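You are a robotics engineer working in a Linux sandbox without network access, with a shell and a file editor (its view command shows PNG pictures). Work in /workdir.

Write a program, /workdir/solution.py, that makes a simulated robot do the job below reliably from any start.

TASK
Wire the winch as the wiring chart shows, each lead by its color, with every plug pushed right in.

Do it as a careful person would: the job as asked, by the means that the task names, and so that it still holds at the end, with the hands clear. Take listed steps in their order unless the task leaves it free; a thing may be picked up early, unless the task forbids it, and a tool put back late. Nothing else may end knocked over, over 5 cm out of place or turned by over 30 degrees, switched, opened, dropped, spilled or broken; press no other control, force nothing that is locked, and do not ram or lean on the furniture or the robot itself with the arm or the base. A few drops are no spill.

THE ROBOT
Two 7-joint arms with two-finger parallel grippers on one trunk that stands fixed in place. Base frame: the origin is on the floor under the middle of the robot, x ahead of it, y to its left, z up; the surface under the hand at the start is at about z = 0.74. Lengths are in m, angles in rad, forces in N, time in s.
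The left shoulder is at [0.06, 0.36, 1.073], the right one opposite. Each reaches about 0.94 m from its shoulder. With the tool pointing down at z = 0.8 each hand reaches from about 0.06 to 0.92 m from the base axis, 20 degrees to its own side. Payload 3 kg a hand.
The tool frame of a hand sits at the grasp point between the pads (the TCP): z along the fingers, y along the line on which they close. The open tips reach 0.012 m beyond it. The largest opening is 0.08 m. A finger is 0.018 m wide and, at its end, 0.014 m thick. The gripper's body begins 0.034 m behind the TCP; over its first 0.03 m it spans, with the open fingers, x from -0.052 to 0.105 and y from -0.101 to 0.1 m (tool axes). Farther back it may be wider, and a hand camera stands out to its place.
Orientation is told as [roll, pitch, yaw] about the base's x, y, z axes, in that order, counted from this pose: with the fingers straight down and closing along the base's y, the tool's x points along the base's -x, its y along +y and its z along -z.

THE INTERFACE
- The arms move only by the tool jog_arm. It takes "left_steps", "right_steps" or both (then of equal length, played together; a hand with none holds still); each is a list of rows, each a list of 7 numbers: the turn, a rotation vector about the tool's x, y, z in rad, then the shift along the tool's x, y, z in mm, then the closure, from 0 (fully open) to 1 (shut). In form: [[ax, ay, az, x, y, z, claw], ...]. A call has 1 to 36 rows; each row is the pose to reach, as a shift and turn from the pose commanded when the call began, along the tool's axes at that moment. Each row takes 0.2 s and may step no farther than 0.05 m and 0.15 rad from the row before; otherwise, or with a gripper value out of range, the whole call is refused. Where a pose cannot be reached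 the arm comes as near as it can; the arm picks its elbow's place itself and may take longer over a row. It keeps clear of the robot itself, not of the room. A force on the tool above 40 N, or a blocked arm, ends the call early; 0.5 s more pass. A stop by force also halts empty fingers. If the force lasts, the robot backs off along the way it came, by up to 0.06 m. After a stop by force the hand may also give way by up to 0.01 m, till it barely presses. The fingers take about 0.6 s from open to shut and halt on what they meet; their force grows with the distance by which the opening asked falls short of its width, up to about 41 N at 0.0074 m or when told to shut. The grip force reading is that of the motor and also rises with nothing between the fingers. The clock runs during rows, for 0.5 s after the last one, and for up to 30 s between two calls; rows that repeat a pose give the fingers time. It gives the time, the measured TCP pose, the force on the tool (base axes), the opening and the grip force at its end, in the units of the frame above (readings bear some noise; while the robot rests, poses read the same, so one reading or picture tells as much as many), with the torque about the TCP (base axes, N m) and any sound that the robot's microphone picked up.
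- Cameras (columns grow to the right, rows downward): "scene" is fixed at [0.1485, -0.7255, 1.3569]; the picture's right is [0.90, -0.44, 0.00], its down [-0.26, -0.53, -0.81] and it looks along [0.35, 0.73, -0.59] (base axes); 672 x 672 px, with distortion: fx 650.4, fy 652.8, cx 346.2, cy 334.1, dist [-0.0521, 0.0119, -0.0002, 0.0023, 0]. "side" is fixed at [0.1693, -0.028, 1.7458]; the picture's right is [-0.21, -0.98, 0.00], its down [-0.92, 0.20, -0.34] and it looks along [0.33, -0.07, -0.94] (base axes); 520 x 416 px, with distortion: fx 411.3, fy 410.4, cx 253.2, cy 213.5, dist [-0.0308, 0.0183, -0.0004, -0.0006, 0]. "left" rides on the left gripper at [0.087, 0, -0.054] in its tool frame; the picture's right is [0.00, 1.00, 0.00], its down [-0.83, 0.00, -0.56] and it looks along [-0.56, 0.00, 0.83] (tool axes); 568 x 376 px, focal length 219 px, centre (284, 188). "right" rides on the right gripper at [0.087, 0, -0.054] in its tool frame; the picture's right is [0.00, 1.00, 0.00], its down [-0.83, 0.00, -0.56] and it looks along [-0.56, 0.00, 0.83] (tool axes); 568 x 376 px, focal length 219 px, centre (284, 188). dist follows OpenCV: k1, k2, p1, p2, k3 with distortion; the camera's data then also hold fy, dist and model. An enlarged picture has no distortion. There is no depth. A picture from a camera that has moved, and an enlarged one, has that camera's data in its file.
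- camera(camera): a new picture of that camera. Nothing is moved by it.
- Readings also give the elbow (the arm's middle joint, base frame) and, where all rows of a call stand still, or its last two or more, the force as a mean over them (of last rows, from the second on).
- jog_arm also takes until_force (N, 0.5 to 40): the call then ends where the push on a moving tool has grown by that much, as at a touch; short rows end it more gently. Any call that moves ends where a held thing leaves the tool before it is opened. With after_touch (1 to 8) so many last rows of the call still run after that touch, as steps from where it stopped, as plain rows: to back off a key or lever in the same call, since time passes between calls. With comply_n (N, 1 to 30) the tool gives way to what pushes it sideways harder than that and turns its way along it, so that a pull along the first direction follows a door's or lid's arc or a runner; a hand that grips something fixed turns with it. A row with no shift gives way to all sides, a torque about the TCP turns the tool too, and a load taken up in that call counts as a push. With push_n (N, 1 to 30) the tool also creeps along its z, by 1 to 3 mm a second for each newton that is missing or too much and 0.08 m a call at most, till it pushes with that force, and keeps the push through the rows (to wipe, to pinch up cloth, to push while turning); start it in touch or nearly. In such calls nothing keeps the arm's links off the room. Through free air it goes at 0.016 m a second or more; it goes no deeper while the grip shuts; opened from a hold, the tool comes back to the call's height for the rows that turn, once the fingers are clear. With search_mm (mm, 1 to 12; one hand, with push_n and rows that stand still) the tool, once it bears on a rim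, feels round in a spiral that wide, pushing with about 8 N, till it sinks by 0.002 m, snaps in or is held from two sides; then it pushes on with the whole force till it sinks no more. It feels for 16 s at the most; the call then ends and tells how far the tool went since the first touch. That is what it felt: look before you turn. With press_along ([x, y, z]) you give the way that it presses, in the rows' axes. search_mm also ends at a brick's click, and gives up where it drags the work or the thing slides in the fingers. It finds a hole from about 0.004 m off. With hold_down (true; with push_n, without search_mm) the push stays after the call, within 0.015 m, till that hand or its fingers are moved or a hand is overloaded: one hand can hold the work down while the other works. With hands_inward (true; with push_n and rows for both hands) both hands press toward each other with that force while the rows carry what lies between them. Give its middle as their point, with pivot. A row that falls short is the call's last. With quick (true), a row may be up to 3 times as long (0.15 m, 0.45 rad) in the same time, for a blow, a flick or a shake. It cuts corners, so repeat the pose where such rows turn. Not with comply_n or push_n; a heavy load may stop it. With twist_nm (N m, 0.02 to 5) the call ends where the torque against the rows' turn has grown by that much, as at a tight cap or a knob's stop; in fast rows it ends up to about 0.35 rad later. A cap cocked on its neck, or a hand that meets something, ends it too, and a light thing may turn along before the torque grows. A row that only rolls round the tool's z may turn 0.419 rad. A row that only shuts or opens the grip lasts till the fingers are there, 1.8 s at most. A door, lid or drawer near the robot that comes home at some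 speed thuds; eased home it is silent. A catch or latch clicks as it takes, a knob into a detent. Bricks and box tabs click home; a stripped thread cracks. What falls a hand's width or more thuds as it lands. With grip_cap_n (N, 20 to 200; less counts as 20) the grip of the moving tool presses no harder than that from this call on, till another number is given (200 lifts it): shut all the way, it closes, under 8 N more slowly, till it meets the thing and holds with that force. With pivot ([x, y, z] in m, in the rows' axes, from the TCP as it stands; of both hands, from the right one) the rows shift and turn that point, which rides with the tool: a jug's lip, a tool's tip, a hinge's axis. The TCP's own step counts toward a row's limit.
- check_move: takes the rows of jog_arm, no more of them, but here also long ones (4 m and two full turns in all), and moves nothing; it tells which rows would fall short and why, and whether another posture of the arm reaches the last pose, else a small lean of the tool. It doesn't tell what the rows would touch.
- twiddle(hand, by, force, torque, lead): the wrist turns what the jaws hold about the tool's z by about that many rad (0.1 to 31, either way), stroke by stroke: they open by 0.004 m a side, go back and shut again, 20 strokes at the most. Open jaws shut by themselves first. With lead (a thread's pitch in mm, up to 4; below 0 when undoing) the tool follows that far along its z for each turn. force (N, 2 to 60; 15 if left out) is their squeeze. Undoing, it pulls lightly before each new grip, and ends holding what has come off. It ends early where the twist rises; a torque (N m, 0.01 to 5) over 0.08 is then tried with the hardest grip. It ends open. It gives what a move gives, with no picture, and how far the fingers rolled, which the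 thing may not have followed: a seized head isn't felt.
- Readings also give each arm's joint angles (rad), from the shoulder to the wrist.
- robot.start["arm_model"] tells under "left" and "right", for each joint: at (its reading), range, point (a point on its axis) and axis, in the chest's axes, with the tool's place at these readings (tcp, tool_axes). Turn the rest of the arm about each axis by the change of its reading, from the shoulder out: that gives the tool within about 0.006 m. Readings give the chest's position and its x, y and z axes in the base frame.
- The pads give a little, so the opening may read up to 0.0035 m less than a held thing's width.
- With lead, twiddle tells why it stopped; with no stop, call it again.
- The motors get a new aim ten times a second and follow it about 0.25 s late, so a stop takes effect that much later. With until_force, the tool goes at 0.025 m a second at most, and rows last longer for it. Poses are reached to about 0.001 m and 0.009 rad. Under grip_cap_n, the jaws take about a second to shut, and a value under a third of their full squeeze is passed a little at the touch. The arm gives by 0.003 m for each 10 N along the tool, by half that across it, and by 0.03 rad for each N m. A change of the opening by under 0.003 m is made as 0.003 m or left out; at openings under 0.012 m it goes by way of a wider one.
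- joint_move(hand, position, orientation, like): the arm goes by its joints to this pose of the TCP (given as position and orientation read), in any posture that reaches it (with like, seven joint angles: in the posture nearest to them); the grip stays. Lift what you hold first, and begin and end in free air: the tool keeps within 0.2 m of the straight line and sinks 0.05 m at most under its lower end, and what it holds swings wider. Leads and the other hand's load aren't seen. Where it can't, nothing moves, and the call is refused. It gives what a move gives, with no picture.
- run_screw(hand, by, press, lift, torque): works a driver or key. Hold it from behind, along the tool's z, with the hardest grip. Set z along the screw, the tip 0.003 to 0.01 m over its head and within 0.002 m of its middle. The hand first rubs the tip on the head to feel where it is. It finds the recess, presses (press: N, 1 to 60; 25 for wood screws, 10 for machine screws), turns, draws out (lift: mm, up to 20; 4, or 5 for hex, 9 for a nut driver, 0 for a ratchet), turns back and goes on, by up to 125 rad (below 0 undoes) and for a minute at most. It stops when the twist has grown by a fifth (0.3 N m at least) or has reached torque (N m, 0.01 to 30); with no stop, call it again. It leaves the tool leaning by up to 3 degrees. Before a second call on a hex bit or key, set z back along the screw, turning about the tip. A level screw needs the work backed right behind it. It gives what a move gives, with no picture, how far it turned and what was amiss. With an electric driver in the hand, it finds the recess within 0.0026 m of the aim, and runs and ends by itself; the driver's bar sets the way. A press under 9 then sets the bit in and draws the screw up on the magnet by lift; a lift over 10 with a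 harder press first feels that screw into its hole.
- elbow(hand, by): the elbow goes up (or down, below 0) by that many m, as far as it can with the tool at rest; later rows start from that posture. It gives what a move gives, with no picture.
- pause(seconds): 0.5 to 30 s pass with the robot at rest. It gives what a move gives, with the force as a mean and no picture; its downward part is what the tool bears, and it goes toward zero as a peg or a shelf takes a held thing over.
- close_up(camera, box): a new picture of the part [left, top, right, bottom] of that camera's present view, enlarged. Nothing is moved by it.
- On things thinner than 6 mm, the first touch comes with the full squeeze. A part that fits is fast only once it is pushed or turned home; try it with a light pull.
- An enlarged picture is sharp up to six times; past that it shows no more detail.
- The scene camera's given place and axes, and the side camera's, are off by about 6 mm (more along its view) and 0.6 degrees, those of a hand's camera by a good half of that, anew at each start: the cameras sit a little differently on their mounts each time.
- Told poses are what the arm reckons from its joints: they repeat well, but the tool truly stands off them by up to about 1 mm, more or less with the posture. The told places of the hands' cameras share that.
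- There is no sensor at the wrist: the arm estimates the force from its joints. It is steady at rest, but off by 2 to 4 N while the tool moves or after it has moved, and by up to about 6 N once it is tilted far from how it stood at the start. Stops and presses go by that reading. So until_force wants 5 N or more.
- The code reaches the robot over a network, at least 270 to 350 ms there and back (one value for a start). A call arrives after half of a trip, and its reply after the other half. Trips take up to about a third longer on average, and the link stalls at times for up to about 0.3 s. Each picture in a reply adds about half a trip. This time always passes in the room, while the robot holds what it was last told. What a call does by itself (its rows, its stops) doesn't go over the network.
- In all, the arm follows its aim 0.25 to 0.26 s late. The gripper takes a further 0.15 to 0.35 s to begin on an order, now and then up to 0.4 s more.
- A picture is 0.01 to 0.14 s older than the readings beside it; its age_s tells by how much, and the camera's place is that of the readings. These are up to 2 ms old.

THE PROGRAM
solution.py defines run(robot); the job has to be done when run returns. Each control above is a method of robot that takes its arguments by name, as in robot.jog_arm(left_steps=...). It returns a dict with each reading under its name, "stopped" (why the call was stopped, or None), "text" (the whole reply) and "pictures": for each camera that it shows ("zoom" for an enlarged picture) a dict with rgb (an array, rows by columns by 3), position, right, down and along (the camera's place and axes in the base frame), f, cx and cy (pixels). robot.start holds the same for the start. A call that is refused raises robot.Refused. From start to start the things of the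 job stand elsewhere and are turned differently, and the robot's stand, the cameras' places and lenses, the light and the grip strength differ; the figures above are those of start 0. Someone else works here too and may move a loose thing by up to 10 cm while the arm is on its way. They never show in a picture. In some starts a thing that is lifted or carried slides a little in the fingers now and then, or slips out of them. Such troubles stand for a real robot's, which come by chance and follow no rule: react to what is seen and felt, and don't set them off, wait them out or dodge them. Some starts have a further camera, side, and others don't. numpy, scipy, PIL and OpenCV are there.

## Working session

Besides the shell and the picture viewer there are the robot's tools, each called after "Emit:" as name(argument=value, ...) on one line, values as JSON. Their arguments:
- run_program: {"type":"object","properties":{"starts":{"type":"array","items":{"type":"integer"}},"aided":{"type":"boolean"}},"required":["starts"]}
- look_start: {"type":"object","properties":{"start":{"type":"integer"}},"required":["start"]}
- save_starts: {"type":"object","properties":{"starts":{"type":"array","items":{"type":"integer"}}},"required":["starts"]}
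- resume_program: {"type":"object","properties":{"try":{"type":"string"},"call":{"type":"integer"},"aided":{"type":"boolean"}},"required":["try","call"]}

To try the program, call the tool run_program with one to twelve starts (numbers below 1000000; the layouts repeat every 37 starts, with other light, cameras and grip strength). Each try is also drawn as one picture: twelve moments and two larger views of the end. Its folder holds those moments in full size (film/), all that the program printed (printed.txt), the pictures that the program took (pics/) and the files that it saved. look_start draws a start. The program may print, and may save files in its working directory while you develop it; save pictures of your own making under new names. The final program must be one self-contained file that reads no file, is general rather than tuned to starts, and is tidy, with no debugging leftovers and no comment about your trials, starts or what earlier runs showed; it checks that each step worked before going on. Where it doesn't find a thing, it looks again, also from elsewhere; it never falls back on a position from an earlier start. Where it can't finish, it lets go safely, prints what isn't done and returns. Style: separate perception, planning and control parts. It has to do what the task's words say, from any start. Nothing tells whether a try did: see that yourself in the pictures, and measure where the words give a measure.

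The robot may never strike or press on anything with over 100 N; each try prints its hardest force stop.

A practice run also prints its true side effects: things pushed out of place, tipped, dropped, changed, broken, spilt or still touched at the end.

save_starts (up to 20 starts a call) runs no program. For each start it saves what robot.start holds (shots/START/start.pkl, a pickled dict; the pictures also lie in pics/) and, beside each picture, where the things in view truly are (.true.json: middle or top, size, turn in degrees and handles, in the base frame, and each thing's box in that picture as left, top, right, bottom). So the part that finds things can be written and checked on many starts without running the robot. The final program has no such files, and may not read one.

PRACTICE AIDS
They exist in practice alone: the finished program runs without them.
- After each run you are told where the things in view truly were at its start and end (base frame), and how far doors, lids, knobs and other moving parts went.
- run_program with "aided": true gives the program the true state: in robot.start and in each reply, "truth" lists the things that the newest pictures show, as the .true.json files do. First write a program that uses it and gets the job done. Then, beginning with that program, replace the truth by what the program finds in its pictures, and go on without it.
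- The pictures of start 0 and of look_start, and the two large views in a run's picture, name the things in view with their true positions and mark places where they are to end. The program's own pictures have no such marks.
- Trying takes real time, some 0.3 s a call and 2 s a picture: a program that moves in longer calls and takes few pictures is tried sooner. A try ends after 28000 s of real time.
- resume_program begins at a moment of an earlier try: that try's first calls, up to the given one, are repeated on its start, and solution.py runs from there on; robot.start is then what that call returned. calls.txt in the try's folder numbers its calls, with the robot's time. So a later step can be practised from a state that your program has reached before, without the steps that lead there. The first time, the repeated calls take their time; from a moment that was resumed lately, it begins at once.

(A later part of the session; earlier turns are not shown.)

```bash
cd /workdir/dev; cat > p0.py <<'E'
"""Wire the winch: read the chart, then plug each coloured lead into its two sockets.

Three parts: perception (pictures to sockets, wiring and plugs), planning (order of the work,
grasps, postures and clearance) and control (arm moves, each followed by a check).
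Lengths are in metres, angles in radians, forces in newtons.
"""
from dataclasses import dataclass, replace

import cv2
import numpy as np
from scipy.optimize import least_squares, minimize
from scipy.spatial.transform import Rotation

UP = np.array([0.0, 0.0, 1.0])
TABLE_Z = 0.74
COLOURS = ("red", "yellow", "green", "blue", "black")

# A socket: its height, and the radii of its dark hole and of the pale ring round it.
SOCKET_Z = TABLE_Z + 0.042
HOLE_RADIUS, RING_RADIUS = 0.0033, 0.0082

# A plug along its axis, from its middle: end of the boot, barrel from heel to collar, tip of the pin.
BOOT, HEEL, COLLAR, TIP = -0.036, -0.025, 0.006, 0.036
BARREL_RADIUS, PIN_RADIUS = 0.0072, 0.0025
LYING_Z = TABLE_Z + BARREL_RADIUS


def unit(vector):
    return vector / np.linalg.norm(vector, axis=-1, keepdims=True)


def direction(heading, pitch=0.0):
    return np.array([np.cos(heading) * np.cos(pitch), np.sin(heading) * np.cos(pitch), np.sin(pitch)])


def wrap(angle):
    return (angle + np.pi) % (2 * np.pi) - np.pi


@dataclass
class Plug:
    colour: str
    centre: np.ndarray
    heading: float
    pitch: float = 0.0
    score: float = 0.0

    @property
    def axis(self):
        return direction(self.heading, self.pitch)

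    def at(self, distance):
        return self.centre + np.multiply.outer(distance, self.axis)


class Row:
    """The sockets from left to right, and their frame: depth into the devices, along to the left, height."""

    def __init__(self, sockets, heading):
        self.heading = heading
        self.inward = direction(heading)
        self.left = np.cross(UP, self.inward)
        self.sockets = sockets[np.argsort(-sockets @ self.left)]
        self.origin = sockets.mean(axis=0) * [1, 1, 0]
        self.places = self.along(self.sockets)

    def depth(self, points):
        return (points - self.origin) @ self.inward

    def along(self, points):
        return (points - self.origin) @ self.left

    def point(self, depth, along, height):
        return self.origin + depth * self.inward + along * self.left + height * UP


E
cat > p1.py <<'E'
# ---------------------------------------------------------------------------------------------
# Perception
# ---------------------------------------------------------------------------------------------

HUES = {"red": 0, "yellow": 48, "green": 130, "blue": 218}


class View:
    """A picture from a hand's camera, with the pose of the camera and of the hand."""

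    def __init__(self, picture, hand, tool, opening):
        self.hand, self.tool, self.opening = hand, tool, opening
        self.rgb = np.asarray(picture["rgb"], np.float32)
        self.focal, self.middle = picture["f"], np.array([picture["cx"], picture["cy"]])
        self.told_position = np.array(picture["position"])
        self.told_axes = np.array([picture["right"], picture["down"], picture["along"]]).T
        self.remount(np.zeros(6))

    def remount(self, error):
        """Corrects the camera's pose by a shift and a turn along its own axes."""
        self.position = self.told_position + self.told_axes @ error[:3]
        self.axes = self.told_axes @ Rotation.from_rotvec(error[3:]).as_matrix()

    def project(self, points):
        seen = (points - self.position) @ self.axes
        return self.middle + self.focal * seen[..., :2] / np.maximum(seen[..., 2:], 1e-3)

    def at_height(self, pixel, height):
        ray = self.axes @ np.append((pixel - self.middle) / self.focal, 1.0)
        return self.position + ray * (height - self.position[2]) / ray[2]

    def sample(self, image, points):
        """The image's values where the points (rows x columns x 3) show; NaN outside of it."""
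        pixels = (self.project(points) - 0.5).astype(np.float32)
        return cv2.remap(image, pixels, None, cv2.INTER_LINEAR,
                         borderMode=cv2.BORDER_CONSTANT, borderValue=(np.nan,) * 4)


def lattice(middle, row_step, column_step, rows, columns):
    return (middle + np.arange(-rows, rows + 1)[:, None, None] * row_step
            + np.arange(-columns, columns + 1)[None, :, None] * column_step)


def peaks(score, least, apart):
    return np.argwhere((score >= least) & (score == cv2.dilate(score, np.ones((apart, apart)))))


def spot_score(grey, radius):
    """Correlation with a dark spot of this radius (pixels) on a pale ground, as a socket shows it."""
    outer = radius * RING_RADIUS / HOLE_RADIUS
    span = np.arange(-np.ceil(outer), np.ceil(outer) + 1)
    distance = np.hypot(*np.meshgrid(span, span))
    weight = (distance <= outer) / np.sum(distance <= outer)
    shape = np.clip((distance / radius - 1) / 0.6, -0.5, 0.5)
    shape -= np.sum(shape * weight)
    shape /= np.sqrt(np.sum(shape ** 2 * weight))
    unseen = cv2.filter2D(np.isnan(grey).astype(np.float32), -1, weight) > 1e-4
    grey = np.nan_to_num(grey)
    variance = cv2.filter2D(grey ** 2, -1, weight) - cv2.filter2D(grey, -1, weight) ** 2
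    score = cv2.filter2D(grey, -1, shape * weight) / np.sqrt(np.abs(variance) + 64)
    return np.where(unseen, np.float32(0), score)


def socket_candidates(view):
    """Places where the view shows a socket's ring, taken to be at the sockets' height."""
    grey, step = view.rgb.mean(axis=2), 0.001
    for ahead in np.arange(0.45, 1.0, 0.03):
        face = lattice(np.array([ahead, view.position[1], SOCKET_Z]), step * UP, np.array([0, step, 0]), 35, 500)
        for cell in peaks(spot_score(view.sample(grey, face), HOLE_RADIUS / step), 0.8, 9):
            place = view.at_height(view.project(face[tuple(cell)]), SOCKET_Z)
            if abs(place[0] - ahead) < 0.02:
                yield place


def find_row(views):
    """The straight row of sockets, roughly, or None unless the views show all of them."""
    found = np.array([place for view in views for place in socket_candidates(view)])
    best = []
    for first in found:
        for second in found[found[:, 1] > first[1] + 0.15]:
            inward = np.cross(unit(second - first), UP)
            members = []
            for place in found[np.abs((found - first) @ inward) < 0.015]:
                if all(np.linalg.norm(place - other) > 0.028 for other in members):
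                    members.append(place)
            best = max(best, members, key=len)
    if len(best) != 2 * len(COLOURS):
        return None
    best = np.array(best)
    return Row(best, -np.arctan(np.polyfit(best[:, 1], best[:, 0], 1)[0]))


def socket_pixel(view, row, socket, reach):
    """Where the view shows the hole of a socket that is expected within reach of a place, or None."""
    step = 0.0004
    cells = int((reach + RING_RADIUS) / step) + 3
    face = lattice(socket, step * UP, step * row.left, cells, cells)
    score = spot_score(view.sample(view.rgb.mean(axis=2), face), HOLE_RADIUS / step)
    inside = np.linalg.norm(face - socket, axis=2) < reach
    i, j = np.unravel_index(np.argmax(score * inside), score.shape)
    if score[i, j] < max(0.8, score[i - 1:i + 2, j - 1:j + 2].max()):
        return None
    up, left = ((a - c) / (2 * (a - 2 * b + c) - 1e-9) for a, b, c in (score[i - 1:i + 2, j], score[i, j - 1:j + 2]))
    return view.project(face[i, j] + step * (up * UP + left * row.left))


def adjust_row(views, row):
    """Fits the sockets' places and the mounting errors of both cameras to all views at once."""
    mounts = np.zeros(12)
    spread = np.tile([0.003] * 3 + [0.006] * 3, 2)
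    for reach in (0.018, 0.005):
        sightings = [(view, index, pixel) for view in views for index, socket in enumerate(row.sockets)
                     if (pixel := socket_pixel(view, row, socket, reach)) is not None]

        def misfit(values):
            heading, sockets = values[12], values[13:].reshape(-1, 3)
            for view in views:
                view.remount(values[:6] if view.hand == "left" else values[6:12])
            misses = [(view.project(sockets[index]) - pixel) / view.focal
                      * np.linalg.norm(sockets[index] - view.position) for view, index, pixel in sightings]
            off_line = (sockets - sockets.mean(axis=0)) @ np.array([direction(heading), UP]).T
            return np.r_[np.ravel(misses) / 0.0005, off_line.ravel() / 0.0003, values[:12] / spread,
                         (sockets - row.sockets).ravel() / 0.02]

        values = least_squares(misfit, np.r_[mounts, row.heading, row.sockets.ravel()],
                               loss="soft_l1", x_scale=0.001).x
        misfit(values)
        mounts, row = values[:12], Row(values[13:].reshape(-1, 3), values[12])
    return row, {"left": mounts[:6], "right": mounts[6:]}


def colour_name(rgb):
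    """The name of a colour that is given as a share of white."""
    hue, saturation, value = cv2.cvtColor(np.float32(rgb).reshape(1, 1, 3), cv2.COLOR_RGB2HSV)[0, 0]
    if saturation * value < 0.15:
        return "black"
    return min(HUES, key=lambda name: abs(wrap(np.radians(hue - HUES[name]))))


def read_chart(view, row):
    """The colour that the chart gives each socket, or None. Its terminal dots are spaced like the sockets."""
    shares = (row.places - row.places[0]) / (row.places[-1] - row.places[0])
    lines = []
    for radius in (3, 4, 5.5, 7.5):
        score = spot_score(view.rgb.min(axis=2), radius)
        near = cv2.dilate(score, np.ones((3, 3)))
        dots = peaks(score, 0.65, 7)
        for first in dots:
            drop, width = (dots - first).T
            for last in dots[(width > 25 * radius) & (np.abs(drop) < 0.1 * width)]:
                line = np.rint(first + shares[:, None] * (last - first)).astype(int)
                lines.append((near[tuple(line.T)].min(), int(2 * radius), line))
    for score, margin, line in sorted(lines, key=lambda entry: -entry[0]):
        if score < 0.55:
            break
        names = []
        for i, j in line:
            ink, paper = (cv2.getRectSubPix(view.rgb, (size, size), (float(j), float(i))).reshape(-1, 3)
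                          for size in (3, 2 * margin + 1))
            names.append(colour_name(np.median(ink, axis=0) / np.percentile(paper, 70, axis=0)))
        if all(names.count(colour) == 2 for colour in COLOURS):
            return names
    return None


E
cat > p3.py <<'E'
# ---------------------------------------------------------------------------------------------
# Planning
# ---------------------------------------------------------------------------------------------

FINGERS_DOWN = np.diag([-1.0, 1.0, -1.0])
LEANS = (0.5, 0.65)         # leans of the fingers at which the camera clears the devices' tops
HOLD_BACK = 0.016           # the TCP lies this far behind a held plug's middle
HOVER = 0.09                # height over a plug from which it is measured
DEVICES_TOP = TABLE_Z + 0.115
LYING_DEPTH = -0.13         # where plugs are laid down, in front of the devices
DRAG_Z = TABLE_Z + 0.075    # carried at this height, a plug draws the rest of its lead over the table
HANG_Z = TABLE_Z + 0.45     # carried at this height, the lead hangs clear of the others
TRAIL = 0.13                # how far a lead's free plug trails beside the other


def attitude(heading, lean, camera_ahead=True):
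    """Tool axes with the fingers leaning toward the heading, and the camera ahead of or behind them."""
    axes = Rotation.from_euler("xyz", [0, -lean, heading]).as_matrix() @ FINGERS_DOWN
    return axes * [-1, -1, 1] if camera_ahead else axes


@dataclass
class Pose:
    position: np.ndarray
    axes: np.ndarray

    def shifted(self, shift):
        return Pose(self.position + shift, self.axes)

    def at_height(self, height):
        return self.shifted((height - self.position[2]) * UP)

    def path_to(self, goal, longest_step, longest_turn):
        """Evenly spaced poses on the straight way to the goal, the goal included."""
        shift = goal.position - self.position
        turn = Rotation.from_matrix(self.axes.T @ goal.axes).as_rotvec()
        count = int(max(np.linalg.norm(shift) / longest_step, np.linalg.norm(turn) / longest_turn)) + 1
        return [Pose(self.position + share * shift, self.axes @ Rotation.from_rotvec(share * turn).as_matrix())
                for share in np.arange(1, count + 1) / count]


@dataclass
class Grip:
    """How a hand holds a level plug: the fingers' lean, and the TCP's place behind its middle and over its axis."""
    lean: float
    back: float
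    above: float

    @staticmethod
    def from_table(lean):
        """The grip that results with the fingertips down on the table."""
        return Grip(lean, HOLD_BACK, 0.012 * np.cos(lean) + 0.009 * np.sin(lean) - BARREL_RADIUS)

    def pose(self, centre, heading):
        return Pose(centre - self.back * direction(heading) + self.above * UP, attitude(heading, self.lean))


class Kinematics:
    """One arm's geometry, to choose postures with the elbow swung out and the wrist far from straight."""

    def __init__(self, start, hand):
        model, chest = start["arm_model"][hand], np.array(start["chest position"])
        self.side = 1 if hand == "left" else -1
        self.readings, self.limits = np.array(model["at"]), np.array(model["range"])
        self.pivots, self.hinges = np.array(model["point"]) + chest, unit(np.array(model["axis"]))
        self.tool = Pose(np.array(model["tcp"]) + chest, np.array(model["tool_axes"]).T)

    def forward(self, joints):
        """The tool's pose, and a point on and the direction of each joint's axis."""
        turns = Rotation.from_rotvec(self.hinges * (joints - self.readings)[:, None]).as_matrix()
        axes, shift, pivots, hinges = np.eye(3), np.zeros(3), [], []
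        for pivot, hinge, turn in zip(self.pivots, self.hinges, turns):
            pivots.append(axes @ pivot + shift)
            hinges.append(axes @ hinge)
            shift, axes = shift + axes @ (pivot - turn @ pivot), axes @ turn
        return Pose(axes @ self.tool.position + shift, axes @ self.tool.axes), np.array(pivots), np.array(hinges)

    def solve(self, goal, swing, joints):
        """Joint angles for the goal with the elbow swung outward by this angle, or None."""
        for _ in range(40):
            tool, pivots, hinges = self.forward(joints)
            line = unit(pivots[4] - pivots[0])
            up = unit(UP - line[2] * line)
            out = self.side * np.cross(up, line)
            high, wide = (pivots[3] - pivots[0]) @ up, (pivots[3] - pivots[0]) @ out
            error = np.r_[goal.position - tool.position,
                          0.3 * Rotation.from_matrix(goal.axes @ tool.axes.T).as_rotvec(),
                          0.1 * (swing - np.arctan2(wide, high))]
            if np.linalg.norm(error) < 3e-4:
                return joints
            swings = np.cross(hinges[:3], pivots[3] - pivots[:3]) @ (high * out - wide * up) / (high ** 2 + wide ** 2)
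            jacobian = np.vstack([np.cross(hinges, tool.position - pivots).T, 0.3 * hinges.T,
                                  np.r_[0.1 * swings, np.zeros(4)]])
            step = jacobian.T @ np.linalg.solve(jacobian @ jacobian.T + 1e-4 * np.eye(7), error)
            joints = np.clip(joints + step * min(1, 0.4 / np.abs(step).max()), *self.limits.T)
        return None

    def posture(self, goal):
        """The most comfortable joint angles for the goal, or None if it is out of reach."""
        offset = goal.position - self.pivots[0]
        bearing = np.arctan2(-self.side * offset[1], offset[0])
        guess = min((np.array([bearing - 0.9, 0.9, 0.9, 2.0, -1.7, 0.6, roll]) for roll in np.linspace(-3.4, 1.8, 9)),
                    key=lambda joints: np.linalg.norm(self.forward(joints)[0].axes - goal.axes))
        best, least = None, np.inf
        for swing in (1.0, 0.7, 1.3):
            joints = self.solve(goal, swing, guess)
            if joints is None:
                continue
            room = np.minimum(joints - self.limits[:, 0], self.limits[:, 1] - joints)
            strain = (10 * np.sum(np.maximum(0, 0.35 - room) ** 2) + 0.3 * (swing - 1.0) ** 2
                      + 4 * max(0, 0.6 - joints[5]) ** 2 + 4 * max(0, 0.7 - joints[1]) ** 2)
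            if room.min() > 0.04 and joints[3] > 0.75 and strain < least:
                best, least = joints, strain
            if least < 0.03:
                break
        return best

    def reaches(self, *poses):
        return all(self.posture(pose) is not None for pose in poses)


def box_points(*spans):
    ticks = [np.linspace(low, high, int((high - low) / 0.008) + 2) for low, high in spans]
    return np.stack(np.meshgrid(*ticks), axis=-1).reshape(-1, 3)


HAND_POINTS = np.vstack([box_points((-0.022, 0.022), (-0.101, 0.101), (-0.06, -0.035)),
                         box_points((-0.032, 0.032), (-0.101, 0.101), (-0.10, -0.06)),
                         box_points((-0.052, -0.029), (-0.03, 0.03), (-0.082, -0.046)),
                         box_points((0.077, 0.105), (-0.018, 0.018), (-0.08, -0.047))])


def finger_points(opening):
    finger = np.vstack([box_points((-0.009, 0.009), (0, 0.014), (-0.008, 0.012)),
                        box_points((-0.01, 0.01), (0.004, 0.026), (-0.034, -0.02))]) + [0, opening / 2, 0]
    return np.vstack([finger, finger * [1, -1, 1]])


def clearance(pose, opening, row, plugs):
    """The least gap between the hand and the devices, the chart behind them or these plugs."""
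    points = pose.position + np.vstack([HAND_POINTS, finger_points(opening)]) @ pose.axes.T
    depth = row.depth(points)
    gap = min(np.maximum(-depth, points[:, 2] - DEVICES_TOP).min(), 0.09 - depth.max())
    for plug in plugs:
        nearest = plug.at(np.clip((points - plug.centre) @ plug.axis, BOOT, TIP))
        radius = np.where((nearest - plug.centre) @ plug.axis > COLLAR, PIN_RADIUS, BARREL_RADIUS)
        gap = min(gap, (np.linalg.norm(points - nearest, axis=1) - radius).min())
    return gap


@dataclass
class Grasp:
    pose: Pose
    opening: float
    grip: Grip


def grasps(plug, row, others):
    """Ways to take a plug that touch nothing else, best first. The fingers turn a plug that they meet askew."""
    options = []
    for rank, lean in enumerate(LEANS + (0.25, 0.0)):
        grip = Grip.from_table(lean)
        for skew in (0.0, 0.25, -0.25, 0.5, -0.5):
            heading = plug.heading + skew
            pose = grip.pose(plug.at(-0.012) + 0.012 * direction(heading), heading)
            for slack in (0.008, 0.004):
                opening = 2 * (BARREL_RADIUS / np.cos(skew) + 0.012 * abs(np.tan(skew)) + slack)
                gap = clearance(pose, opening, row, others)
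                cost = rank ** 2 + 4 * abs(skew) + 200 * (0.008 - slack) + 600 * max(0, 0.006 - gap)
                if gap > 0.001:
                    options.append((cost, Grasp(pose, opening, grip)))
    return [grasp for _, grasp in sorted(options, key=lambda option: option[0])]


def seated_centre(row, index):
    return row.sockets[index] - COLLAR * row.inward


def entry_pose(row, index, grip, gap):
    """The hand's pose with the held plug in line with a socket, and its tip this far in front of it."""
    return grip.pose(row.sockets[index] - (TIP + gap) * row.inward, row.heading)


def work_order(wiring):
    """(colour, socket) for every plug, in an order that keeps the table to the right of the work free.

    Leads go in from left to right, and the first plug of each leaves the second lying to its right.
    Where that is among finished leads, the first plug takes the lead's right-hand socket.
    """
    pairs = {colour: [index for index, name in enumerate(wiring) if name == colour] for colour in COLOURS}
    order, last_used = [], -1
    for colour, (left, right) in sorted(pairs.items(), key=lambda item: item[1][1]):
        order += [(colour, index) for index in ((left, right) if left > last_used else (right, left))]
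        last_used = right
    return order


def leads_in_the_way(colour, places, sockets):
    """The loose leads, from left to right, that lie in front of these sockets or between them and this lead."""
    right_end = min(places[colour], min(sockets))
    return sorted((other for other, place in places.items() if other != colour and place > right_end),
                  key=lambda other: -places[other])


def parking_place(row, number):
    """Room for a lead on the free table to the left of the devices."""
    return row.places[0] + 0.30 - 0.15 * number


E
```

```text
(no output)
```

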